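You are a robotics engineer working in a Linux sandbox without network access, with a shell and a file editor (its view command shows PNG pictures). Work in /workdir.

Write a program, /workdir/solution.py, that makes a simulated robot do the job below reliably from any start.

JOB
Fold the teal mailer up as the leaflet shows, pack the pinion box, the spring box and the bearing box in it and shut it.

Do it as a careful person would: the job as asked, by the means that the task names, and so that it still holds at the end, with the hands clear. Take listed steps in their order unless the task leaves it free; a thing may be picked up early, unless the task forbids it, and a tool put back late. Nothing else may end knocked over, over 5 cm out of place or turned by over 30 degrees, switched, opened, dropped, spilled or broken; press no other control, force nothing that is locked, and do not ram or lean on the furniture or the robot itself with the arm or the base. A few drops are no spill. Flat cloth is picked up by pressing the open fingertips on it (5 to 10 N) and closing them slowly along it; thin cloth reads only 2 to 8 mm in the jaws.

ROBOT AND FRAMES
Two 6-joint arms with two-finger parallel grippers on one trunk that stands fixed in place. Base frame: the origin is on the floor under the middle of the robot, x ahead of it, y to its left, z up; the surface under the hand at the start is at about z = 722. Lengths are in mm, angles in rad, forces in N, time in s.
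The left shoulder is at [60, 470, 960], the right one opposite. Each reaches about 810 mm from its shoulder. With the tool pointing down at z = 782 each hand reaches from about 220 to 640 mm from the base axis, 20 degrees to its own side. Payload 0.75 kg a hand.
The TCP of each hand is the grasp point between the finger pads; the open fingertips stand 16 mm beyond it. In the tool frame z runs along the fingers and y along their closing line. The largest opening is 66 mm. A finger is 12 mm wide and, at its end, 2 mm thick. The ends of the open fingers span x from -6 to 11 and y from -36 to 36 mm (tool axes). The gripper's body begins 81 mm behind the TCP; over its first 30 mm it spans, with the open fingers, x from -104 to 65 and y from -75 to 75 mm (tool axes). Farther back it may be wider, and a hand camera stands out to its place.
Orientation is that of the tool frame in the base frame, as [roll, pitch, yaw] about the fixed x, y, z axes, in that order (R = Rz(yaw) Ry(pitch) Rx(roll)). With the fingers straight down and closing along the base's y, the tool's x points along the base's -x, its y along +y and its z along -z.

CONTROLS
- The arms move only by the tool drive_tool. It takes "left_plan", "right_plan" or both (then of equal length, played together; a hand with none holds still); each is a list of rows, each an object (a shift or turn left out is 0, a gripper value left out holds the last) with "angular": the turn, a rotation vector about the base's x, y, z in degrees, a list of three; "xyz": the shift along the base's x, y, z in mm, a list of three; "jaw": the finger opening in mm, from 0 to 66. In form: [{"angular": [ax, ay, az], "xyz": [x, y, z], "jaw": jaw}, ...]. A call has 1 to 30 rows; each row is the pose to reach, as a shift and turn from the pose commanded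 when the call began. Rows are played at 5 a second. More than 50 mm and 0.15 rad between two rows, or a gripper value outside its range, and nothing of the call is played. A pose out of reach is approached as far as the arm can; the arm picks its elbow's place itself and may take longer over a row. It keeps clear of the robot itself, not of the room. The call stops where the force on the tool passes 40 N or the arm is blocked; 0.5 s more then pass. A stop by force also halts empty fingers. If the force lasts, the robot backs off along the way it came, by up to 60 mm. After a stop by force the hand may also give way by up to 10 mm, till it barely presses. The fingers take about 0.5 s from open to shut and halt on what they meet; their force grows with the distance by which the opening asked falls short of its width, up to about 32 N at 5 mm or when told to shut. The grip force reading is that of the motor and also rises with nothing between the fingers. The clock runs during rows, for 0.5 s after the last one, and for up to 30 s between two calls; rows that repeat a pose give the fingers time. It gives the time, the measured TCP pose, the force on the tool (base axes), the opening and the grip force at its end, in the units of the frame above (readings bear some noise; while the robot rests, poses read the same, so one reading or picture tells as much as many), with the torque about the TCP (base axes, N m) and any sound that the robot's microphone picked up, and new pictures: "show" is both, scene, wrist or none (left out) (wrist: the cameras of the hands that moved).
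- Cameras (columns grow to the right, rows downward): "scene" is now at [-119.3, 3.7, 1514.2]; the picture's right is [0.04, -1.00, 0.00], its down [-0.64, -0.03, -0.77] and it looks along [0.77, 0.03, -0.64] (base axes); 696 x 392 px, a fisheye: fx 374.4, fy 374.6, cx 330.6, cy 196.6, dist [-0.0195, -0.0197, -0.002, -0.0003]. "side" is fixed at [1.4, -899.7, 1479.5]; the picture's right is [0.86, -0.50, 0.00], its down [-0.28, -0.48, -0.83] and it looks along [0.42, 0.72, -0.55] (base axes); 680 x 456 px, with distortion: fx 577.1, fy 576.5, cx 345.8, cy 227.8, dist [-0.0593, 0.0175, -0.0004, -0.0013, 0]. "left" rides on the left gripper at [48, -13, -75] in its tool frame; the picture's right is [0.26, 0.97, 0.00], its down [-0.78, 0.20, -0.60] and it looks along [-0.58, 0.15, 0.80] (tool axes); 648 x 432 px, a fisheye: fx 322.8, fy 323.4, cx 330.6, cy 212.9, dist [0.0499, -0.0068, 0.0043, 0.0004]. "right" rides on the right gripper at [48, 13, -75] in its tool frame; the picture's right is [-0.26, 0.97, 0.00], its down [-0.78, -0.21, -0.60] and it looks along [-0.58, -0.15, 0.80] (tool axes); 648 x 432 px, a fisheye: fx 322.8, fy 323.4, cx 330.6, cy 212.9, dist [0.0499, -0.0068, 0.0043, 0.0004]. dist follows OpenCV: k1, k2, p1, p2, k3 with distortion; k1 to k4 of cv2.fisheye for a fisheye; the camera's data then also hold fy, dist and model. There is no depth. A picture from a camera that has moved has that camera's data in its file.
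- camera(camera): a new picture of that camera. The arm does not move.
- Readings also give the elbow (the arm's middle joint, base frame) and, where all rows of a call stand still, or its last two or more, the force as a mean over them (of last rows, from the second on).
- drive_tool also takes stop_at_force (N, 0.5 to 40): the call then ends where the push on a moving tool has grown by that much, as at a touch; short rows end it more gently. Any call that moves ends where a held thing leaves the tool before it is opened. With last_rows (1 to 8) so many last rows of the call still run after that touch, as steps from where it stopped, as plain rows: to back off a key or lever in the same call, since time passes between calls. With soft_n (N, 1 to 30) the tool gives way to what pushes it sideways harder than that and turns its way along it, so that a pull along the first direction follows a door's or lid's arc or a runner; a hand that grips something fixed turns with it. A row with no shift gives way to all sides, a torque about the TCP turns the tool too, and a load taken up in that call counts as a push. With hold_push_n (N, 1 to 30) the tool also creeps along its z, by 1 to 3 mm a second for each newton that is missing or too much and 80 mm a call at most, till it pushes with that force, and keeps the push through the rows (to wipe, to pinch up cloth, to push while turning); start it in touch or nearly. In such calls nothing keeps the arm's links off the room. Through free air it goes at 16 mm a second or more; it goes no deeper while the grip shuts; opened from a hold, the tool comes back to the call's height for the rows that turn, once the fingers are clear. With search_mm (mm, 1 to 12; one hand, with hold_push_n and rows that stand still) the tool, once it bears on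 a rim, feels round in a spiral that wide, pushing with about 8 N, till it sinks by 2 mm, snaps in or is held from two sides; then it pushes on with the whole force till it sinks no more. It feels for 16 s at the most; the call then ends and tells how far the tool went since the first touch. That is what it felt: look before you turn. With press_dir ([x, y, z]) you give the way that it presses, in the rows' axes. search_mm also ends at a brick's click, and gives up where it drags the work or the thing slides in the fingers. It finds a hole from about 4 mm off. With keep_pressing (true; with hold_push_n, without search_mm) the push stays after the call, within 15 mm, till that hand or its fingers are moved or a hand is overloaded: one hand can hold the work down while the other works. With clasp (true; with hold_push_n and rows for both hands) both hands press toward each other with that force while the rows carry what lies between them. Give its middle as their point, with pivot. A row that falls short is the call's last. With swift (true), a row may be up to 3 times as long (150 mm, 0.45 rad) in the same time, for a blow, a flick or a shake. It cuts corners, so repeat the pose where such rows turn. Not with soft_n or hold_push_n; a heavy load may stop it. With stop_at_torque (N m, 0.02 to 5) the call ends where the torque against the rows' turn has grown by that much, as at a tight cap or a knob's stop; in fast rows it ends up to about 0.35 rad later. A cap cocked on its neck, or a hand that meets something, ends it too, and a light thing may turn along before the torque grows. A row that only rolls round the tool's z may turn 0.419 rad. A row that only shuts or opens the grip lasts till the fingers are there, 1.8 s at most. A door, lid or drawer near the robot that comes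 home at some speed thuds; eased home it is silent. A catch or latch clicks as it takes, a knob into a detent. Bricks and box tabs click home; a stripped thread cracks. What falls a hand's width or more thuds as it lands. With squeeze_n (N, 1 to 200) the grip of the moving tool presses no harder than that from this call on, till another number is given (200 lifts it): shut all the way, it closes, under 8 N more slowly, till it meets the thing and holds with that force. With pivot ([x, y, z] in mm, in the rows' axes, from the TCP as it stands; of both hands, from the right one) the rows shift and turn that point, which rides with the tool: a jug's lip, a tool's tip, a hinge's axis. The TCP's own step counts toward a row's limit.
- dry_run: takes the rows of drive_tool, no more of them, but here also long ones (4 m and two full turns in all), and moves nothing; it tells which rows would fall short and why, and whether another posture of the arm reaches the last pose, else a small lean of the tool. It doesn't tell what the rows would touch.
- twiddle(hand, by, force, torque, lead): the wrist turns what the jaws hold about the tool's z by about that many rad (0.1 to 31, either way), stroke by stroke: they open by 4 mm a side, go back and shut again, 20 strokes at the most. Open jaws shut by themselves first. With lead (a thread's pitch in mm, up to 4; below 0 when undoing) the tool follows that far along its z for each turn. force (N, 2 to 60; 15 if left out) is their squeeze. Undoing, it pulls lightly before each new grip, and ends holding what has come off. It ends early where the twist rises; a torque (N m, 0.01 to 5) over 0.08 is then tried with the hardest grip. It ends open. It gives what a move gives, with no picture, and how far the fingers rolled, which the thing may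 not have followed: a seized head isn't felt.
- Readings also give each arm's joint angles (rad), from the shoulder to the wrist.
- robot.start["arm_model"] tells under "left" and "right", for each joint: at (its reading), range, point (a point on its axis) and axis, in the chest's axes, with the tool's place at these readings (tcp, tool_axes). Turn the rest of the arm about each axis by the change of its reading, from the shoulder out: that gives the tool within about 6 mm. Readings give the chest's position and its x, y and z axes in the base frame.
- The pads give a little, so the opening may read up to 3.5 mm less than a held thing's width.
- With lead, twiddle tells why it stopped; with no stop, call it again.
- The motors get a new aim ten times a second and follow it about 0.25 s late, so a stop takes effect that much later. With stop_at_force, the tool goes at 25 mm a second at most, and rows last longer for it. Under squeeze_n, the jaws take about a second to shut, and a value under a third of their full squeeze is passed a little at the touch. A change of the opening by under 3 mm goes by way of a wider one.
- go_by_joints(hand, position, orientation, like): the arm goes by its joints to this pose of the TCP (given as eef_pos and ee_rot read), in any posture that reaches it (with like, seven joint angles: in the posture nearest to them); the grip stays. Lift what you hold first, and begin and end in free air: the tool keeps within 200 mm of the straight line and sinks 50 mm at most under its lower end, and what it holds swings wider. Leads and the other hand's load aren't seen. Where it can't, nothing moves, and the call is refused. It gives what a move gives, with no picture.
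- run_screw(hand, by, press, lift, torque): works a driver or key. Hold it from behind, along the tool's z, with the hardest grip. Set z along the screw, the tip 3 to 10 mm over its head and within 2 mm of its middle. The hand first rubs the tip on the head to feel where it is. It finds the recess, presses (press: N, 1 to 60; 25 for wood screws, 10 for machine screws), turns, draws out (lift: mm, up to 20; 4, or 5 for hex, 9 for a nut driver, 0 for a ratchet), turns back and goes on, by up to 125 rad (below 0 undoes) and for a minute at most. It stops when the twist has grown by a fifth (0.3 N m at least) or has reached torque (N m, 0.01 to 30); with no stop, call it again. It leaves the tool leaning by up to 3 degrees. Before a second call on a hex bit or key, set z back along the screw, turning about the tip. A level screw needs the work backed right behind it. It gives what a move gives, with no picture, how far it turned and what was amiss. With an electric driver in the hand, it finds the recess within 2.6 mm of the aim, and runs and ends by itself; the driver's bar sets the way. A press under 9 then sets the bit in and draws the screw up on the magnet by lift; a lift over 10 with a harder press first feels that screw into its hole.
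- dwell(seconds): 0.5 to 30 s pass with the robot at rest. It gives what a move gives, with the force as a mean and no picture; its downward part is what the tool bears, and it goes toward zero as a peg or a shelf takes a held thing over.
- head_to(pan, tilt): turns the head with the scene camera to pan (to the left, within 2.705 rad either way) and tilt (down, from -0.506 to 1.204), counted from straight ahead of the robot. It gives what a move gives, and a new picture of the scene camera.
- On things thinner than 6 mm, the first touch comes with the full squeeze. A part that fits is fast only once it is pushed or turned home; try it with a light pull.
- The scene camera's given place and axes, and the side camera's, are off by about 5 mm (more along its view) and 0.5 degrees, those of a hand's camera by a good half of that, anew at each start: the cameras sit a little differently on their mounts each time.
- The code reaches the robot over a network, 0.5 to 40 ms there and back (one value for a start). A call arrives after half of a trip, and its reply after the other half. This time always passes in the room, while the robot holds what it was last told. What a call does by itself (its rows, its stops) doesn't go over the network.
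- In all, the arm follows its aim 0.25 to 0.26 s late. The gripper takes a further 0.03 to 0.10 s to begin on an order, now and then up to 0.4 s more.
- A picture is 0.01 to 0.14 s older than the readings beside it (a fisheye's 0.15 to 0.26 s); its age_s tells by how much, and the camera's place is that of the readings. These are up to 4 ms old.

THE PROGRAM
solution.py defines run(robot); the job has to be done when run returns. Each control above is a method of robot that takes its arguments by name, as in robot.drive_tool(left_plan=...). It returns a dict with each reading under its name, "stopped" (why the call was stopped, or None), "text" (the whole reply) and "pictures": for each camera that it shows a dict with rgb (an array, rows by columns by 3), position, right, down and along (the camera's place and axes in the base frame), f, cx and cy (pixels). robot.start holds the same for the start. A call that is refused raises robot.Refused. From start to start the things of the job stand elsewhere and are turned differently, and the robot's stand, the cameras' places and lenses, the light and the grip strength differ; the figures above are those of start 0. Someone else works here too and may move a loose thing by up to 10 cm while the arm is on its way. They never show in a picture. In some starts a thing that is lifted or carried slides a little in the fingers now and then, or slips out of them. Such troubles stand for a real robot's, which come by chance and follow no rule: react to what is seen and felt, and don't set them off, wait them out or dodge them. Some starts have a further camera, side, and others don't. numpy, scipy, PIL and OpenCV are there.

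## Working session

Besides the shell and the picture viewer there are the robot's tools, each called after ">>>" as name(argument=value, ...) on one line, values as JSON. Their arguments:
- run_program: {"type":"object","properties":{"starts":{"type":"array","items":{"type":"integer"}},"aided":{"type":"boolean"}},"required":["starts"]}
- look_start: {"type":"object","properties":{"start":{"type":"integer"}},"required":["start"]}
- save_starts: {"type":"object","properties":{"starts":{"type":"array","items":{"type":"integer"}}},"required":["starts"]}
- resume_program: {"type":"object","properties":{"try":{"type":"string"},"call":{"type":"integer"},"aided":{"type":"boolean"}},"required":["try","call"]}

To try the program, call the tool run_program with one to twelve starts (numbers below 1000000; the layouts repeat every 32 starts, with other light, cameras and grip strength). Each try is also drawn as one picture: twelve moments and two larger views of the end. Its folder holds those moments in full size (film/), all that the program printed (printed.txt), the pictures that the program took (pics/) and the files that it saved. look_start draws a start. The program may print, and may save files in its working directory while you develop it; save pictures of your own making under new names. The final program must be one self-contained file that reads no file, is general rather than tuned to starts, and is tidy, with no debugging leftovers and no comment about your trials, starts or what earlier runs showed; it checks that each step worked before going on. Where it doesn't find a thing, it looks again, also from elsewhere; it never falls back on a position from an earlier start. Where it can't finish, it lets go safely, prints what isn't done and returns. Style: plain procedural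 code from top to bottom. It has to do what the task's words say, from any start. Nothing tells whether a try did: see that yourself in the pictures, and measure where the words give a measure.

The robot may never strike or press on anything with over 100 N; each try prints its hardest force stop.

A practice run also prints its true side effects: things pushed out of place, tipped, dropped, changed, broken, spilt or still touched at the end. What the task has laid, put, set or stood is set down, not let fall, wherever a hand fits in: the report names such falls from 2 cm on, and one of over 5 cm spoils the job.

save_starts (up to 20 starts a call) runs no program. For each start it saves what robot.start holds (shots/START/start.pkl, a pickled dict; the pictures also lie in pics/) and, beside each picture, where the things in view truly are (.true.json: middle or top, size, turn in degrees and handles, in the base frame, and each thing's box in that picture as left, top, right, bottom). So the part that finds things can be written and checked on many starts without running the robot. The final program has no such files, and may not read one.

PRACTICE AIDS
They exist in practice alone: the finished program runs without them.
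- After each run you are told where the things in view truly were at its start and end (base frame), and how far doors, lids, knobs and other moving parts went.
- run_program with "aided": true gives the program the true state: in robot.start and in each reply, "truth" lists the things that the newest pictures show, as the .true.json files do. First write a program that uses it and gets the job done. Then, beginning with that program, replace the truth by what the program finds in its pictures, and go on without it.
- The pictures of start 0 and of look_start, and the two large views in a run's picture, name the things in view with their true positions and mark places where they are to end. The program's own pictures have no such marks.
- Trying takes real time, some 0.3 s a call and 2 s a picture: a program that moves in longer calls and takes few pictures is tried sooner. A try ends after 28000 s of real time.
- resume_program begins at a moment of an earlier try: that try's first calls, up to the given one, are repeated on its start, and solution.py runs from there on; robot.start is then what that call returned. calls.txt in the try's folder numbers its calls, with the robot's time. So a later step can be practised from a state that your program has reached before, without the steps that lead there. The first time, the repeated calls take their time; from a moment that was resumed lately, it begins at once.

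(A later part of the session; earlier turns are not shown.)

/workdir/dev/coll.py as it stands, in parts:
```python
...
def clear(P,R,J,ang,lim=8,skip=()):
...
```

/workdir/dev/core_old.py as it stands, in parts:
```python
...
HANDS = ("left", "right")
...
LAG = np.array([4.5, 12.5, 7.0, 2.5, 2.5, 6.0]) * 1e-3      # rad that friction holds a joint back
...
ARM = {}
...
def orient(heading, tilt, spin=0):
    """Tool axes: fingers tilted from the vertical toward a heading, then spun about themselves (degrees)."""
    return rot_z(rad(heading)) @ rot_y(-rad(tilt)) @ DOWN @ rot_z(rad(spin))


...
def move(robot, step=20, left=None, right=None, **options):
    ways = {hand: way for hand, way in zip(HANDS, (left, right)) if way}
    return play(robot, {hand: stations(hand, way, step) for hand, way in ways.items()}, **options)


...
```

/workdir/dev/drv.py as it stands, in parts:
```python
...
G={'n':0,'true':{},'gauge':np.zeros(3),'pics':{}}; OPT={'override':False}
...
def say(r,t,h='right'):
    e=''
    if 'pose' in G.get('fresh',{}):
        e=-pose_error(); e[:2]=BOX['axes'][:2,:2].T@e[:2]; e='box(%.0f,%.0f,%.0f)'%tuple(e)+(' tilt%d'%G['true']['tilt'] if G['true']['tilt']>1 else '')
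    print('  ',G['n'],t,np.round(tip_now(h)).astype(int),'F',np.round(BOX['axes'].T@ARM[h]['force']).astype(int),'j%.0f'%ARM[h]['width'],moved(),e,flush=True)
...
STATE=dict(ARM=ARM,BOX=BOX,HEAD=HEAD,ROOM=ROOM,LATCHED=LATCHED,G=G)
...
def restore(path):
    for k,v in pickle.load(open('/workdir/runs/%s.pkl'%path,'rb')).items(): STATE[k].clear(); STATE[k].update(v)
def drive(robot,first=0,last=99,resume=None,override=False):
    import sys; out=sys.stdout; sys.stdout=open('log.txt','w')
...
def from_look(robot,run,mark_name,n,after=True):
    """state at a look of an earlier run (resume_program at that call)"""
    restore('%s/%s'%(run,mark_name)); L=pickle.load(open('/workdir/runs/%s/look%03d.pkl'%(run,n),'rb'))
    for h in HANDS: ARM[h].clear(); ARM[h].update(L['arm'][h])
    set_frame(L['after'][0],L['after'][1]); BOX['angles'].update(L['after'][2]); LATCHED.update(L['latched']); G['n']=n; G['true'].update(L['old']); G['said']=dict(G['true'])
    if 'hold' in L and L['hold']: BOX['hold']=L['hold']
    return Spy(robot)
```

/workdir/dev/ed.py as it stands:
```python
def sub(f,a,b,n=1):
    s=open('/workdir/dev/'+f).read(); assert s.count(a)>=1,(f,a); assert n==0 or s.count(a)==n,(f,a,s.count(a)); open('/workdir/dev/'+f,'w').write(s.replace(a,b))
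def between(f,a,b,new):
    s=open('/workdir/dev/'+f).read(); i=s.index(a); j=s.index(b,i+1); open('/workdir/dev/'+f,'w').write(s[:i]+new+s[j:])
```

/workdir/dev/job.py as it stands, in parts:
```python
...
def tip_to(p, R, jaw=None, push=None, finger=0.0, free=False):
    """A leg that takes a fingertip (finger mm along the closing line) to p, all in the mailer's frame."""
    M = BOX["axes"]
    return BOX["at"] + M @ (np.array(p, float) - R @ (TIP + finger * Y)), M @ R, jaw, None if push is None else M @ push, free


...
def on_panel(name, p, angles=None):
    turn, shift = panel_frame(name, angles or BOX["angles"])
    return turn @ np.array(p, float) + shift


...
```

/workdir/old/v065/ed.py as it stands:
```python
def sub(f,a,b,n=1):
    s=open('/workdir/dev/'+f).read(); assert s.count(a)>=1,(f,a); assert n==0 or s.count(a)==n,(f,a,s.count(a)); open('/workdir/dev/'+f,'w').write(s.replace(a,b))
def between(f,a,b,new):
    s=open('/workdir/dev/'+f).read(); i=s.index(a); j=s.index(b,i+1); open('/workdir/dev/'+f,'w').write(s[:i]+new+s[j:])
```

>>> run_program(starts=[20,3], aided=true)

```text
start 20: the program ran to its end; ended at 379 s after 223 calls; force stops 0; side effects: none; picture: runs/068_start20/film.png
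truly, at the start (base frame, mm): teal mailer middle [353.0, 222.0, 723.0], turned -118.0 degrees; pinion box middle [430.0, -85.0, 734.0], turned -77.0 degrees; teal mailer inside top [356.0, 220.0, 725.0], turned -118.0 degrees; spring box middle [507.0, -66.0, 734.0], turned -77.0 degrees; bearing box middle [583.0, -48.0, 734.0], turned -77.0 degrees; teal mailer right inner wall middle [268.0, 62.0, 723.0], turned to -0.0 degrees (shut 90.0, open 0.0); teal mailer right back ear middle [376.0, 94.0, 723.0], turned to 0.0 degrees (shut 90.0, open 0.0); order tray middle [507.0, -66.0, 728.0], turned -77.0 degrees; teal mailer right wall top middle [283.0, 91.0, 723.0], turned to -0.0 degrees (shut 90.0, open 0.0); teal mailer right lid wing middle [452.0, 63.0, 723.0], turned to 0.0 degrees (shut 90.0, open 0.0); teal mailer right outer wall middle [299.0, 121.0, 723.0], turned to -0.0 degrees (shut 90.0, open 0.0); green club t-shirt middle [417.0, -294.0, 748.0], its own corners (two of the hem, then the upper outer ends) [[523.0, -345.0, 724.0], [429.0, -250.0, 724.0], [426.0, -281.0, 728.0], [461.0, -383.0, 723.0]], the middle of its top edge [351.0, -278.0, 726.0], 22% lying open; teal mailer front wall middle [281.0, 260.0, 723.0], turned to 0.0 degrees (shut 90.0, open 0.0); teal mailer left outer wall middle [406.0, 323.0, 723.0], turned to -0.0 degrees (shut 90.0, open 0.0); teal mailer left front ear middle [330.0, 350.0, 723.0], turned to -0.0 degrees (shut 90.0, open 0.0); teal mailer back wall middle [425.0, 183.0, 723.0], turned to -0.0 degrees (shut 90.0, open 0.0)
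truly, at the end (base frame, mm): teal mailer middle [353.0, 222.0, 723.0], turned -118.0 degrees; pinion box middle [430.0, -85.0, 734.0], turned -77.0 degrees; teal mailer inside top [356.0, 220.0, 725.0], turned -118.0 degrees; spring box middle [507.0, -66.0, 734.0], turned -77.0 degrees; bearing box middle [583.0, -48.0, 734.0], turned -77.0 degrees; teal mailer back wall middle [425.0, 183.0, 723.0], turned to -0.0 degrees (shut 90.0, open 0.0); teal mailer left back ear middle [472.0, 275.0, 723.0], turned to 0.0 degrees (shut 90.0, open 0.0); teal mailer left outer wall middle [406.0, 323.0, 723.0], turned to -0.0 degrees (shut 90.0, open 0.0); teal mailer left wall top middle [422.0, 353.0, 723.0], turned to -0.0 degrees (shut 90.0, open 0.0); teal mailer front wall middle [281.0, 260.0, 723.0], turned to 0.0 degrees (shut 90.0, open 0.0); teal mailer lid middle [496.0, 146.0, 723.0], turned to -0.0 degrees (shut 90.0, open 0.0); teal mailer left front ear middle [330.0, 350.0, 723.0], turned to -0.0 degrees (shut 90.0, open 0.0); teal mailer left lid wing middle [540.0, 229.0, 723.0], turned to 0.0 degrees (shut 90.0, open 0.0); teal mailer left inner wall middle [437.0, 382.0, 723.0], turned to -0.0 degrees (shut 90.0, open 0.0); teal mailer right back ear middle [376.0, 94.0, 723.0], turned to 0.0 degrees (shut 90.0, open 0.0); teal mailer right outer wall middle [299.0, 121.0, 723.0], turned to -0.0 degrees (shut 90.0, open 0.0)
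truly, parts that move: teal mailer right inner wall turns from 90 (shut) to 0 (open) degrees: -0 at the start, -0 to -0 on the way, -0 at the end; teal mailer right back ear turns from 90 (shut) to 0 (open) degrees: 0 at the start, 0 to 0 on the way, 0 at the end; teal mailer right wall top turns from 90 (shut) to 0 (open) degrees: -0 at the start, -0 to -0 on the way, -0 at the end; teal mailer right lid wing turns from 90 (shut) to 0 (open) degrees: 0 at the start, 0 to 0 on the way, 0 at the end; teal mailer right outer wall turns from 90 (shut) to 0 (open) degrees: -0 at the start, -0 to -0 on the way, -0 at the end; teal mailer front wall turns from 90 (shut) to 0 (open) degrees: 0 at the start, 0 to 0 on the way, 0 at the end; teal mailer left outer wall turns from 90 (shut) to 0 (open) degrees: -0 at the start, -0 to -0 on the way, -0 at the end; teal mailer left front ear turns from 90 (shut) to 0 (open) degrees: -0 at the start, -0 to -0 on the way, -0 at the end
old calls 118 rms [[3.0, 3.9], [1.4, 2.4], [2.9, 2.8]] max [[5.3, 6.3], [2.9, 4.7], [4.8, 5.9]] mean last [[0.3, -0.6, 0.3], [-0.1, -0.2, 0.1]] [[4.5, 12.5, 7.0], [4.5, 12.5, 7.0]]
new calls 104 rms [[2.4, 3.3], [1.1, 1.1], [1.9, 1.9]] max [[3.8, 5.2], [1.7, 1.8], [4.0, 3.5]] mean last [[0.3, -0.3, 0.2], [0.5, 0.1, 0.6]] [[5.8, 10.0, 6.8], [4.0, 11.6, 8.4]]

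start 3: the program ran to its end; ended at 379 s after 217 calls; force stops 0; side effects: none; picture: runs/068_start3/film.png
truly, at the start (base frame, mm): teal mailer middle [364.0, 96.0, 723.0], turned -56.0 degrees; pinion box middle [360.0, -170.0, 734.0], turned -90.0 degrees; teal mailer inside top [368.0, 98.0, 725.0], turned -56.0 degrees; spring box middle [440.0, -170.0, 734.0], turned -90.0 degrees; bearing box middle [518.0, -169.0, 734.0], turned -90.0 degrees; teal mailer front wall middle [297.0, 51.0, 723.0], turned to 0.0 degrees (shut 90.0, open 0.0); teal mailer left outer wall middle [301.0, 191.0, 723.0], turned to -0.0 degrees (shut 90.0, open 0.0); teal mailer left front ear middle [240.0, 136.0, 723.0], turned to -0.0 degrees (shut 90.0, open 0.0); teal mailer back wall middle [432.0, 142.0, 723.0], turned to -0.0 degrees (shut 90.0, open 0.0); teal mailer left wall top middle [282.0, 219.0, 723.0], turned to -0.0 degrees (shut 90.0, open 0.0); teal mailer left back ear middle [374.0, 226.0, 723.0], turned to 0.0 degrees (shut 90.0, open 0.0); teal mailer right outer wall middle [428.0, 2.0, 723.0], turned to -0.0 degrees (shut 90.0, open 0.0); order tray middle [440.0, -170.0, 728.0], turned -90.0 degrees; teal mailer right front ear middle [355.0, -34.0, 723.0], turned to -0.0 degrees (shut 90.0, open 0.0); teal mailer left inner wall middle [263.0, 246.0, 723.0], turned to -0.0 degrees (shut 90.0, open 0.0); teal mailer right back ear middle [488.0, 56.0, 723.0], turned to 0.0 degrees (shut 90.0, open 0.0)
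truly, at the end (base frame, mm): teal mailer middle [364.0, 96.0, 723.0], turned -56.0 degrees; pinion box middle [360.0, -170.0, 734.0], turned -90.0 degrees; teal mailer inside top [368.0, 98.0, 725.0], turned -56.0 degrees; spring box middle [440.0, -170.0, 734.0], turned -90.0 degrees; bearing box middle [518.0, -169.0, 734.0], turned -90.0 degrees; teal mailer left back ear middle [374.0, 226.0, 723.0], turned to 0.0 degrees (shut 90.0, open 0.0); teal mailer left lid wing middle [447.0, 265.0, 723.0], turned to 0.0 degrees (shut 90.0, open 0.0); teal mailer back wall middle [432.0, 142.0, 723.0], turned to -0.0 degrees (shut 90.0, open 0.0); teal mailer left outer wall middle [301.0, 191.0, 723.0], turned to -0.0 degrees (shut 90.0, open 0.0); teal mailer lid middle [499.0, 187.0, 723.0], turned to -0.0 degrees (shut 90.0, open 0.0); teal mailer left wall top middle [282.0, 219.0, 723.0], turned to -0.0 degrees (shut 90.0, open 0.0); teal mailer right front ear middle [355.0, -34.0, 723.0], turned to -0.0 degrees (shut 90.0, open 0.0); order tray middle [440.0, -170.0, 728.0], turned -90.0 degrees; teal mailer left inner wall middle [263.0, 246.0, 723.0], turned to -0.0 degrees (shut 90.0, open 0.0); teal mailer tuck flap middle [563.0, 230.0, 723.0], turned to -0.0 degrees (shut 90.0, open 0.0); teal mailer right inner wall middle [465.0, -54.0, 723.0], turned to -0.0 degrees (shut 90.0, open 0.0)
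truly, parts that move: teal mailer front wall turns from 90 (shut) to 0 (open) degrees: 0 at the start, 0 to 0 on the way, 0 at the end; teal mailer left outer wall turns from 90 (shut) to 0 (open) degrees: -0 at the start, -0 to -0 on the way, -0 at the end; teal mailer left front ear turns from 90 (shut) to 0 (open) degrees: -0 at the start, -0 to -0 on the way, -0 at the end; teal mailer back wall turns from 90 (shut) to 0 (open) degrees: -0 at the start, -0 to -0 on the way, -0 at the end; teal mailer left wall top turns from 90 (shut) to 0 (open) degrees: -0 at the start, -0 to -0 on the way, -0 at the end; teal mailer left back ear turns from 90 (shut) to 0 (open) degrees: 0 at the start, 0 to 0 on the way, 0 at the end; teal mailer right outer wall turns from 90 (shut) to 0 (open) degrees: -0 at the start, -0 to -0 on the way, -0 at the end; teal mailer right front ear turns from 90 (shut) to 0 (open) degrees: -0 at the start, -0 to -0 on the way, -0 at the end
old calls 120 rms [[4.3, 3.8], [2.2, 2.3], [3.4, 3.7]] max [[8.2, 8.1], [4.3, 6.0], [6.7, 6.1]] mean last [[0.9, -0.9, 1.9], [0.9, 0.3, 0.4]] [[4.5, 12.5, 7.0], [4.5, 12.5, 7.0]]
new calls 96 rms [[2.5, 3.0], [1.2, 1.1], [2.0, 2.1]] max [[3.4, 6.6], [1.6, 1.6], [3.9, 3.9]] mean last [[0.8, -0.2, 0.6], [0.1, -0.0, -0.5]] [[4.8, 12.7, 6.0], [4.9, 9.9, 9.8]]
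```

```bash
cd /workdir; python3 - <<'E'
import sys; sys.path.insert(0,'/workdir/dev')
from ed import *
sub('drv.py',"    for h in HANDS: ARM[h].clear(); ARM[h].update(L['arm'][h])","    for h in HANDS: ARM[h].clear(); ARM[h].update({'lag':LAG.copy(),**L['arm'][h]})")
sub('drv.py',"STATE[k].clear(); STATE[k].update(v)","STATE[k].clear(); STATE[k].update(v)\n    for h in HANDS: ARM[h].setdefault('lag',LAG.copy())")
E
cat > solution.py <<'E'
import sys; sys.path.insert(0,'/workdir/dev')
from drv import *
def run(robot):
    r=from_look(robot,'065_start13','m7',323); 
E
cat > solution.py <<'E'
import sys; sys.path.insert(0,'/workdir/dev')
from drv import *
import core_old
def run(robot):
    r=from_look(robot,'065_start13','m7',320); side,wall='right','back'
    s, e, ear = SIDES[side], 1 if wall == "back" else -1, "%s %s ear" % (side, wall)
    def leg(angle, away=0, free=False):
        p = on_panel(ear, [e * 69.5, s * np.interp(angle, [10, 60], [120, 113.5]), -3], {wall: 88, ear: max(angle, 0)})
        p = p + min(angle, 0) * np.array([-e, s * 0.15, 0])
        R = orient(s * np.interp(angle, [10, 120], [-102, -58] if wall == "back" else [-85, -86]), 50, s * e * 90)
        return tip_to(p + away * np.array([0, s * 0.6, 0.8]), R, 0, free=free)
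    first = np.clip(BOX["angles"][ear] - 20, -55, 40); print(first,BOX['angles'])
    via = tip_to([-10, s * 165, 190], orient(-90 * s, 0, 0), 66, free=True)
    move(r, step=40, left=[via, leg(first, 70, True), leg(first)])
    say(r,'first','left')
    for a in range(0, 121, 20):
        move(r, step=12, left=[leg(a)]); r.camera(camera='side'); say(r,str(a),'left'); print('     ',[G['true'].get(k) for k in ('right back ear','right outer','right top','right inner','back')])
        if a in (60,100): r.camera(camera='left')
E
```

```text
(no output)
```

>>> resume_program(try="065_start13", call=320, aided=true)

```text
start 13: the program ran to its end; ended at 546 s after 18 calls; force stops 1, the hardest at 40 N; side effects: mailer right back ear is still touched; mailer left roll is still touched; picture: runs/069_start13/film.png
truly, at the start (base frame, mm): teal mailer middle [394.0, 65.0, 723.0], turned -19.0 degrees; pinion box middle [266.0, -108.0, 734.0], turned -94.0 degrees; teal mailer inside top [395.0, 69.0, 725.0], turned -19.0 degrees; spring box middle [346.0, -114.0, 734.0], turned -94.0 degrees; bearing box middle [424.0, -120.0, 734.0], turned -94.0 degrees; order tray middle [346.0, -114.0, 728.0], turned -94.0 degrees; teal mailer left outer wall middle [287.0, 103.0, 723.0], turned to -0.0 degrees (shut 90.0, open 0.0); teal mailer left back ear middle [324.0, 175.0, 723.0], turned to 0.0 degrees (shut 90.0, open 0.0); green club t-shirt middle [367.0, -294.0, 748.0], its own corners (two of the hem, then the upper outer ends) [[473.0, -345.0, 724.0], [379.0, -250.0, 724.0], [376.0, -281.0, 728.0], [411.0, -383.0, 723.0]], the middle of its top edge [301.0, -278.0, 726.0], 22% lying open; teal mailer left wall top middle [255.0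, 114.0, 723.0], turned to -0.0 degrees (shut 90.0, open 0.0); teal mailer back wall middle [421.0, 142.0, 723.0], turned to -0.0 degrees (shut 90.0, open 0.0); teal mailer front wall middle [367.0, -12.0, 723.0], turned to 0.0 degrees (shut 90.0, open 0.0); teal mailer left front ear middle [271.0, 23.0, 723.0], turned to -0.0 degrees (shut 90.0, open 0.0); teal mailer left inner wall middle [224.0, 125.0, 723.0], turned to -0.0 degrees (shut 90.0, open 0.0); teal mailer right front ear middle [464.0, -45.0, 723.0], turned to -0.0 degrees (shut 90.0, open 0.0); teal mailer left lid wing middle [359.0, 249.0, 723.0], turned to 0.0 degrees (shut 90.0, open 0.0)
truly, at the end (base frame, mm): teal mailer middle [384.0, 121.0, 723.0], turned 87.0 degrees; pinion box middle [266.0, -109.0, 734.0], turned -95.0 degrees; teal mailer inside top [380.0, 121.0, 725.0], turned 87.0 degrees; spring box middle [346.0, -116.0, 734.0], turned -95.0 degrees; bearing box middle [423.0, -122.0, 734.0], turned -95.0 degrees; teal mailer right back ear middle [358.0, 194.0, 752.0], turned to 111.8 degrees (shut 90.0, open 0.0); teal mailer left wall top middle [381.0, 42.0, 784.0], turned to 94.1 degrees (shut 90.0, open 0.0); teal mailer left front ear middle [412.0, 40.0, 754.0], turned to 90.1 degrees (shut 90.0, open 0.0); teal mailer left inner wall middle [381.0, 45.0, 754.0], turned to 85.5 degrees (shut 90.0, open 0.0); teal mailer left outer wall middle [380.0, 38.0, 754.0], turned to 90.4 degrees (shut 90.0, open 0.0); teal mailer right outer wall middle [390.0, 235.0, 724.0], turned to 0.0 degrees (shut 90.0, open 0.0); teal mailer left back ear middle [352.0, 43.0, 752.0], turned to 90.6 degrees (shut 90.0, open 0.0); teal mailer right wall top middle [391.0, 268.0, 724.0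], turned to -0.2 degrees (shut 90.0, open 0.0); teal mailer right front ear middle [456.0, 216.0, 751.0], turned to -34.1 degrees (shut 90.0, open 0.0); teal mailer left lid wing middle [331.0, 29.0, 834.0], turned to -1.4 degrees (shut 90.0, open 0.0); teal mailer front wall middle [438.0, 118.0, 754.0], turned to 84.9 degrees (shut 90.0, open 0.0)
truly, parts that move: teal mailer left outer wall turns from 90 (shut) to 0 (open) degrees: -0 at the start, -1.2 to 90.8 on the way, 90.4 at the end; teal mailer left back ear turns from 90 (shut) to 0 (open) degrees: 0 at the start, -63.3 to 152 on the way, 90.6 at the end; teal mailer left wall top turns from 90 (shut) to 0 (open) degrees: -0 at the start, -0.7 to 98.8 on the way, 94.1 at the end; teal mailer back wall turns from 90 (shut) to 0 (open) degrees: -0 at the start, -0.2 to 158 on the way, 91 at the end; teal mailer front wall turns from 90 (shut) to 0 (open) degrees: 0 at the start, 0 to 159.1 on the way, 84.9 at the end; teal mailer left front ear turns from 90 (shut) to 0 (open) degrees: -0 at the start, -70.9 to 152.5 on the way, 90.1 at the end; teal mailer left inner wall turns from 90 (shut) to 0 (open) degrees: -0 at the start, -0 to 111.7 on the way, 85.5 at the end; teal mailer right front ear turns from 90 (shut) to 0 (open) degrees: -0 at the start, -70.9 to 1.9 on the way, -34.1 at the end
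-52.08242272923144 {'front': np.float64(84.41361827601003), 'back': np.float64(88.86490470630005), 'lid': np.float64(5.015939682327861), 'tuck': np.float64(-0.4192103039711391), 'left front ear': 90, 'left back ear': 90, 'left wing': np.float64(4.295656138347266), 'left outer': 90, 'left top': 92, 'left inner': 88, 'right front ear': np.float64(-34.15270507367148), 'right back ear': np.float64(-32.08242272923144), 'right wing': np.float64(-8.549167923194503), 'right outer': np.float64(-2.1988518579890166), 'right top': np.float64(1.0984822387042996), 'right inner': np.float64(18.036830127195362)}
   322 first [ 110 -114   22] F [ 2 -1  6] j0  box(1,1,-1)
   324 0 [  57 -123   20] F [ 5 -1  4] j0 RBE=2 box(1,1,-1)
      [1.5, 0.0, -0.2, 17.2, 91.0]
   326 20 [  44 -120   21] F [6 1 5] j0 RBE=20 box(1,1,-1)
      [20.2, 0.0, -0.2, 17.2, 91.0]
   328 40 [  32 -113   21] F [6 0 4] j0 RBE=39 box(1,1,-1)
      [39.4, 0.0, -0.2, 17.2, 91.0]
   330 60 [  25 -104   21] F [ 7 -3  5] j0 RBE=58 box(1,1,-1)
      [57.7, 0.0, -0.2, 17.2, 91.0]
   333 80 [ 19 -94  22] F [ 6 -3  4] j0 RBE=76 box(1,1,-1)
      [75.5, 0.0, -0.2, 17.2, 91.0]
   335 100 [ 17 -82  22] F [ 6 -3  4] j0 RBE=94 box(1,1,-1)
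      [94.3, 0.0, -0.2, 17.2, 91.0]
   338 120 [ 19 -70  22] F [ 7 -4  5] j0 RBE=112 box(1,1,-1)
      [111.8, 0.0, -0.2, 17.2, 91.0]
```

```bash
cd /workdir; for s in 14 21 24 31; do echo "-- $s"; sed -n '/== 15/,$p' runs/065_start$s/log.txt | sed -n '5,30p' | cut -c1-130 | grep -v MARK; done; grep -h heard runs/065_start*/log.txt | sed -E 's/NOTE [0-9]+//' | sort | uniq -c
```

```text
-- 14
  510 look sl (388,101,-0) s0.96 err [1.  2.4 0.2] tuck=49/48 | lid=2 tuck=48
   512 tuck 75 [-11  16 123] F [-8  8  3] j62 back=91 lid=40 tuck=80 box(-1,-2,-0)
   513 corner (49, 96, 28, 54) [-13  14 107] F [-11   8   7] j54 lid=43 tuck=98 box(-1,-2,-0)
   NOTE 514 stopped in row 3 (left hand): the held thing left the tool; the commanded pose is now the measured one
   NOTE 515 stopped in row 2 (left hand): the held thing left the tool; the commanded pose is now the measured one
   516 corner (53, 108, 28, 60) [-12  14 102] F [ 8 -7  0] j42 tuck=121 box(-2,-2,1)
   NOTE 517 stopped in row 2 (left hand): the held thing left the tool; the commanded pose is now the measured one
   518 corner (58, 115, 28, 62) [-14  14  94] F [ 4 -5  1] j38 lid=52 tuck=129 box(-3,-2,1)
   519 corner (66, 115, 26, 64) [-18  14  85] F [ 6 -8  1] j38 lid=60 box(-3,-2,1)
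   520 corner (73, 110, 22, 66) [-19  14  80] F [ 3 -2 10] j36 lid=65 box(-3,-2,1)
   521 lid (72, 66, 15, 60, 2) [-35  17  72] F [-2  5  3] j60 lid=73 tuck=101 box(-3,-2,1)
   522 lid (80, 70, 5, 66, 3) [-48  18  66] F [-4  7  4] j66 lid=85 tuck=94 box(-3,-2,1)
   523 lid (90, 74, 0, 66, 4) [-51  17  62] F [-6  9 12] j66 lid=91 tuck=88 box(-3,-2,1)
   524 lid (92, 74, 0, 66, 10) [-50  17  62] F [-5  8 21] j66  box(-3,-2,1)
  529 look sl (384,102,1) s0.78 err [-0.5  3.   0.4] lid=87/88 tuck=82/91 | 
-- 21
  531 look sl (389,100,2) s0.93 err [-0.1 -1.5  0.7] tuck=48/48 | lid=2 tuck=48
   533 tuck 75 [-11  17 123] F [-8  8  4] j62 back=91 lid=40 tuck=79 box(0,1,-1)
   534 corner (49, 96, 28, 54) [-15  13 108] F [-10   8   6] j54 lid=44 tuck=94 box(0,1,-1)
   535 corner (53, 108, 28, 60) [-14  13 101] F [ 6 -8  0] j46 lid=48 tuck=112 box(-1,2,-1)
   536 corner (58, 115, 28, 62) [-18  14  97] F [ 4 -5  0] j38 lid=53 tuck=119 box(-1,2,0)
   NOTE 537 stopped in row 2 (left hand): the held thing left the tool; the commanded pose is now the measured one
   538 corner (66, 115, 26, 64) [-22  13  84] F [ 0 -1  5] j39 lid=63 box(0,1,-1)
   NOTE 539 stopped in row 2 (left hand): the held thing left the tool; the commanded pose is now the measured one
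   NOTE 540 stopped in row 2 (left hand): the held thing left the tool; the commanded pose is now the measured one
   NOTE 541 stopped in row 2 (left hand): the held thing left the tool; the commanded pose is now the measured one
   542 corner (73, 110, 22, 66) [-25  13  79] F [ 1 -1  5] j39 lid=69 tuck=115 box(0,1,-1)
   543 lid (72, 66, 15, 60, 2) [-36  16  76] F [-1  4  2] j61 tuck=101 box(-1,2,0)
   544 lid (80, 70, 5, 66, 3) [-48  17  70] F [-4  7  3] j66 lid=82 tuck=95 box(-1,2,0)
   545 lid (90, 74, 0, 66, 4) [-52  17  62] F [-4  6  8] j66 lid=91 tuck=88 box(-1,2,0)
   546 lid (92, 74, 0, 66, 10) [-52  17  62] F [-3  3 17] j65  box(-1,1,0)
  551 look sl (386,104,2) s0.76 err [-1.2  2.7 -0. ] lid=88/90 tuck=95/90 | 
-- 24
  530 look sl (387,100,0) s0.92 err [ 1.5 -0.3 -0.3] tuck=49/49 | lid=0 tuck=49
   533 tuck 75 [-12  16 123] F [-9  8  4] j62 back=91 lid=35 tuck=82 box(-2,0,0)
   534 corner (49, 96, 28, 54) [-15  11 107] F [-8  7  6] j54 lid=43 tuck=94 box(-2,0,0)
   535 corner (53, 108, 28, 60) [-17  12 102] F [ 4 -4 -1] j43 lid=48 tuck=108 box(-2,0,0)
   NOTE 536 stopped in row 2 (left hand): the held thing left the tool; the commanded pose is now the measured one
   537 corner (58, 115, 28, 62) [-18  12  94] F [ 0 -3  4] j38 lid=54 tuck=118 box(-1,0,0)
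   538 corner (66, 115, 26, 64) [-19  13  83] F [ 5 -9  1] j37 lid=63 tuck=123 box(-1,0,0)
   539 corner (73, 110, 22, 66) [-22  13  76] F [ 3 -2  6] j37 lid=69 box(-1,0,0)
   540 lid (72, 66, 15, 60, 2) [-34  16  72] F [0 4 2] j61 tuck=100 box(-1,0,0)
   541 lid (80, 70, 5, 66, 3) [-47  17  66] F [-3  6  3] j66 lid=83 tuck=94 box(-1,0,0)
   542 lid (90, 74, 0, 66, 4) [-51  18  60] F [-4  6  8] j66 lid=91 tuck=88 box(-1,0,0)
   543 lid (92, 74, 0, 66, 10) [-50  18  60] F [-6  8 19] j65  box(-1,0,0)
  548 look sl (388,104,0) s0.76 err [ 0.9  3.1 -0.5] lid=88/91 tuck=81/88 | 
-- 31
  536 look sl (374,98,9) s0.80 err [-0.2 -2.1 -0.5] tuck=51/49 | lid=2 tuck=49
   538 tuck 75 [-12  16 123] F [-7  9  2] j62 back=91 lid=42 tuck=77 box(1,2,1)
   539 corner (49, 96, 28, 54) [-16  12 107] F [-8  8  5] j54 lid=46 tuck=91 box(1,2,1)
   540 corner (53, 108, 28, 60) [-18  12 101] F [ 5 -8  1] j42 lid=51 tuck=108 box(1,2,1)
   541 corner (58, 115, 28, 62) [-21  12  95] F [ 3 -9  0] j39 lid=56 tuck=112 box(1,2,1)
   NOTE 542 stopped in row 2 (left hand): the held thing left the tool; the commanded pose is now the measured one
   543 corner (66, 115, 26, 64) [-25  11  86] F [-2  0  3] j37 lid=65 box(1,2,-0)
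   544 corner (73, 110, 22, 66) [-27  11  78] F [-1 -3  6] j37 lid=72 box(1,2,-0)
   545 lid (72, 66, 15, 60, 2) [-34  15  74] F [ 1 -2 -2] j60 tuck=100 box(1,2,-0)
   546 lid (80, 70, 5, 66, 3) [-46  17  69] F [-3  6  4] j64 lid=84 tuck=94 box(1,2,-0)
   547 lid (90, 74, 0, 66, 4) [-51  17  63] F [-3  8 10] j66 lid=92 tuck=88 box(1,2,-0)
   548 lid (92, 74, 0, 66, 10) [-50  17  63] F [-3  6 21] j66  box(1,2,-0)
  553 look sl (372,103,10) s0.77 err [-2.   2.9  1.2] lid=87/92 tuck=95/88 | 
     13     heard: click
```

```bash
cd /workdir; for s in 14 21 3 29 31; do echo "-- $s"; sed -n '/== 11/,/== 12/p' runs/065_start$s/log.txt | cut -c1-130 | grep -v -E "MARK|==|left the tool"; done
```

```text
-- 14
  375 spotted pinion box 0.56 [ 497.  -172.6   91.2] ([491.0, -178.0, 734.0], 92.0, 0)
   379 picked [-254 -139   12] F [-5  9  4] j43  box(1,-1,0)
   383 set [ 5 -1 10] F [-13   9   6] j43  box(2,-1,0)
  387 spotted pinion box 0.88 [362.   85.9  90. ] ([357.0, 82.0, 733.0], 90.0, 0)
  394 spotted spring box 0.51 [ 416.6 -176.    91.2] ([411.0, -180.0, 734.0], 92.0, 0)
   401 picked [-259  -57    7] F [-3  5  7] j38  box(2,-2,0)
   409 set [ 6 -1 30] F [-8  6  3] j38  box(2,-2,0)
  413 spotted spring box 0.85 [361.6  88.1  90. ] ([357.0, 85.0, 749.0], 90.0, 0)
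  420 spotted bearing box 0.54 [ 338.2 -179.    91.2] ([333.0, -182.0, 734.0], 92.0, 0)
   424 picked [-260   23    8] F [-3  3  3] j35  box(2,-2,0)
   trim right [ 0.2  0.5 -2.8] -> [2.8 0.9 3.1]
   432 set [ 3  1 44] F [-3  3  4] j35  box(2,-2,0)
  436 spotted bearing box 0.93 [360.   85.1  91.2] ([355.0, 81.0, 765.0], 90.0, 0)
-- 21
  396 spotted pinion box 0.56 [ 292.6 -138.6  -94. ] ([294.0, -140.0, 734.0], -94.0, 0)
   401 picked [-222   68    8] F [-6  4  7] j43  box(-0,-2,1)
   trim right [-0.7 -0.9  0.2] -> [-0.4 -0.9 -2.8]
   409 set [3 0 7] F [-16   9   4] j43  box(-0,-2,1)
  413 spotted pinion box 0.84 [360.   89.8 -90. ] ([363.0, 86.0, 733.0], -90.0, 0)
  420 spotted spring box 0.50 [ 382.2 -140.   -94. ] ([384.0, -143.0, 734.0], -94.0, 0)
   426 picked [-225  -24    9] F [-6  6  6] j38  box(-0,-2,1)
   trim right [-2.  -0.1 -1.2] -> [-1.2 -0.7 -3.1]
   434 set [ 2 -1 23] F [-10   7   4] j38  box(-0,-2,1)
  438 spotted spring box 0.88 [372.4  90.2 -90. ] ([376.0, 86.0, 749.0], -91.0, 0)
  445 spotted bearing box 0.52 [ 457.2 -141.8  -95.2] ([459.0, -147.0, 734.0], -94.0, 0)
   449 picked [-227  -96   10] F [-6  8  4] j35  box(1,-14,1)
   trim right [ 1.   0.1 -2.1] -> [-2.3 -1.1 -4.8]
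   457 set [ 3 -4 44] F [-3  1  2] j35  box(1,-14,1)
  461 spotted bearing box 0.95 [363.4  89.6 -90. ] ([367.0, 85.0, 765.0], -90.0, 0)
-- 3
  396 spotted pinion box 0.47 [ 365.2 -171.4  -90. ] ([360.0, -171.0, 734.0], -89.0, 0)
   trim right [0.7 3.5 5.8] -> [-0.4  2.6  2.4]
   403 picked [-258   -5    7] F [-3  6  9] j43  box(1,-1,-0)
   407 set [ 6 -1  9] F [-9  5  4] j43  box(1,-1,-0)
  411 spotted pinion box 0.80 [362.6  95.4 -88.8] ([358.0, 95.0, 733.0], -89.0, 0)
  418 spotted spring box 0.48 [ 441.4 -167.6  -90. ] ([436.0, -169.0, 734.0], -90.0, 0)
   425 picked [-247  -81   14] F [-5  7  4] j38  box(1,-1,-0)
   trim right [ 0.2 -3.8 -5.2] -> [-2.1 -1.7 -1.9]
   433 set [ 4 -1 27] F [-17  10   4] j38  box(1,-1,-0)
  437 spotted spring box 0.79 [364.   82.4 -90. ] ([360.0, 82.0, 749.0], -90.0, 0)
  444 spotted bearing box 0.53 [ 519.8 -166.2  -90. ] ([514.0, -168.0, 734.0], -90.0, 0)
   450 picked [-250 -158   10] F [-3  6  3] j35  box(1,-1,-0)
   458 set [ 6 -1 46] F [ 3 -2  4] j35  box(1,-1,-0)
  462 spotted bearing box 0.86 [362.8  90.4 -90. ] ([359.0, 89.0, 765.0], -89.0, 0)
-- 29
  384 spotted pinion box 0.45 [398.  -84.4 -76.6] ([396.0, -86.0, 734.0], -77.0, 0)
   387 picked [-166  -39    9] F [-4  4  3] j43  box(-0,-1,-0)
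   392 set [3 0 7] F [-15   9   4] j43  box(-0,-1,-0)
  396 spotted pinion box 0.74 [355.9  85.8 -91.2] ([355.0, 84.0, 733.0], -90.0, 0)
  403 spotted spring box 0.52 [475.8 -65.6 -76.6] ([474.0, -68.0, 734.0], -77.0, 0)
   405 picked [-147 -117    8] F [-5  6  3] j38  box(-0,-1,-0)
   410 set [ 0  0 21] F [-14   9   4] j38  box(-0,-1,-0)
  414 spotted spring box 0.84 [356.5  80.4 -90. ] ([355.0, 79.0, 749.0], -90.0, 0)
  421 spotted bearing box 0.76 [553.2 -48.4 -77.8] ([550.0, -50.0, 734.0], -77.0, 0)
   trim right [-0.3  2.7 -1.9] -> [-1.3 -1.4 -3.6]
   428 picked [-129 -197   15] F [-12  12   3] j49  box(-0,-1,-0)
  439 spotted bearing box 0.61 [471.2 -62.6 -76.2] ([470.0, -65.0, 734.0], -76.0, 0)
   441 picked [-143 -113   10] F [-7  8  4] j35  box(-0,-1,-0)
   444 set [ 3 -1 39] F [0 0 3] j35  box(-0,-1,-0)
  448 spotted bearing box 0.90 [356.9  83.  -90. ] ([356.0, 81.0, 765.0], -90.0, 0)
-- 31
  394 spotted pinion box 0.61 [ 280.2 -183.6  -79. ] ([279.0, -184.0, 734.0], -78.0, 0)
   397 picked [-265   83    8] F [-4  3  4] j43  box(0,-0,0)
   trim right [-0.2  1.  -1.6] -> [1.8 3.2 4.9]
   405 set [ 4 -1 12] F [-14  10   3] j43  box(0,-0,0)
  409 spotted pinion box 0.87 [363.7  86.2 -90. ] ([362.0, 86.0, 733.0], -90.0, 0)
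  416 spotted spring box 0.55 [ 358.4 -167.   -77.8] ([357.0, -167.0, 734.0], -78.0, 0)
   420 picked [-248    7    8] F [-4  4  4] j38  box(0,-0,0)
   424 set [ 5  0 23] F [-15   9   3] j38  box(0,-0,0)
  428 spotted spring box 0.90 [361.7  85.6 -88.8] ([360.0, 85.0, 749.0], -89.0, 0)
  435 spotted bearing box 0.59 [ 435. -151.  -79.] ([434.0, -151.0, 734.0], -78.0, 0)
   442 picked [-232  -72    7] F [-4  5  4] j35  box(0,-0,0)
   450 set [ 4 -2 43] F [ 4 -1  2] j35  box(0,-0,0)
  454 spotted bearing box 0.92 [363.7  85.6 -88.8] ([362.0, 85.0, 765.0], -89.0, 0)
```

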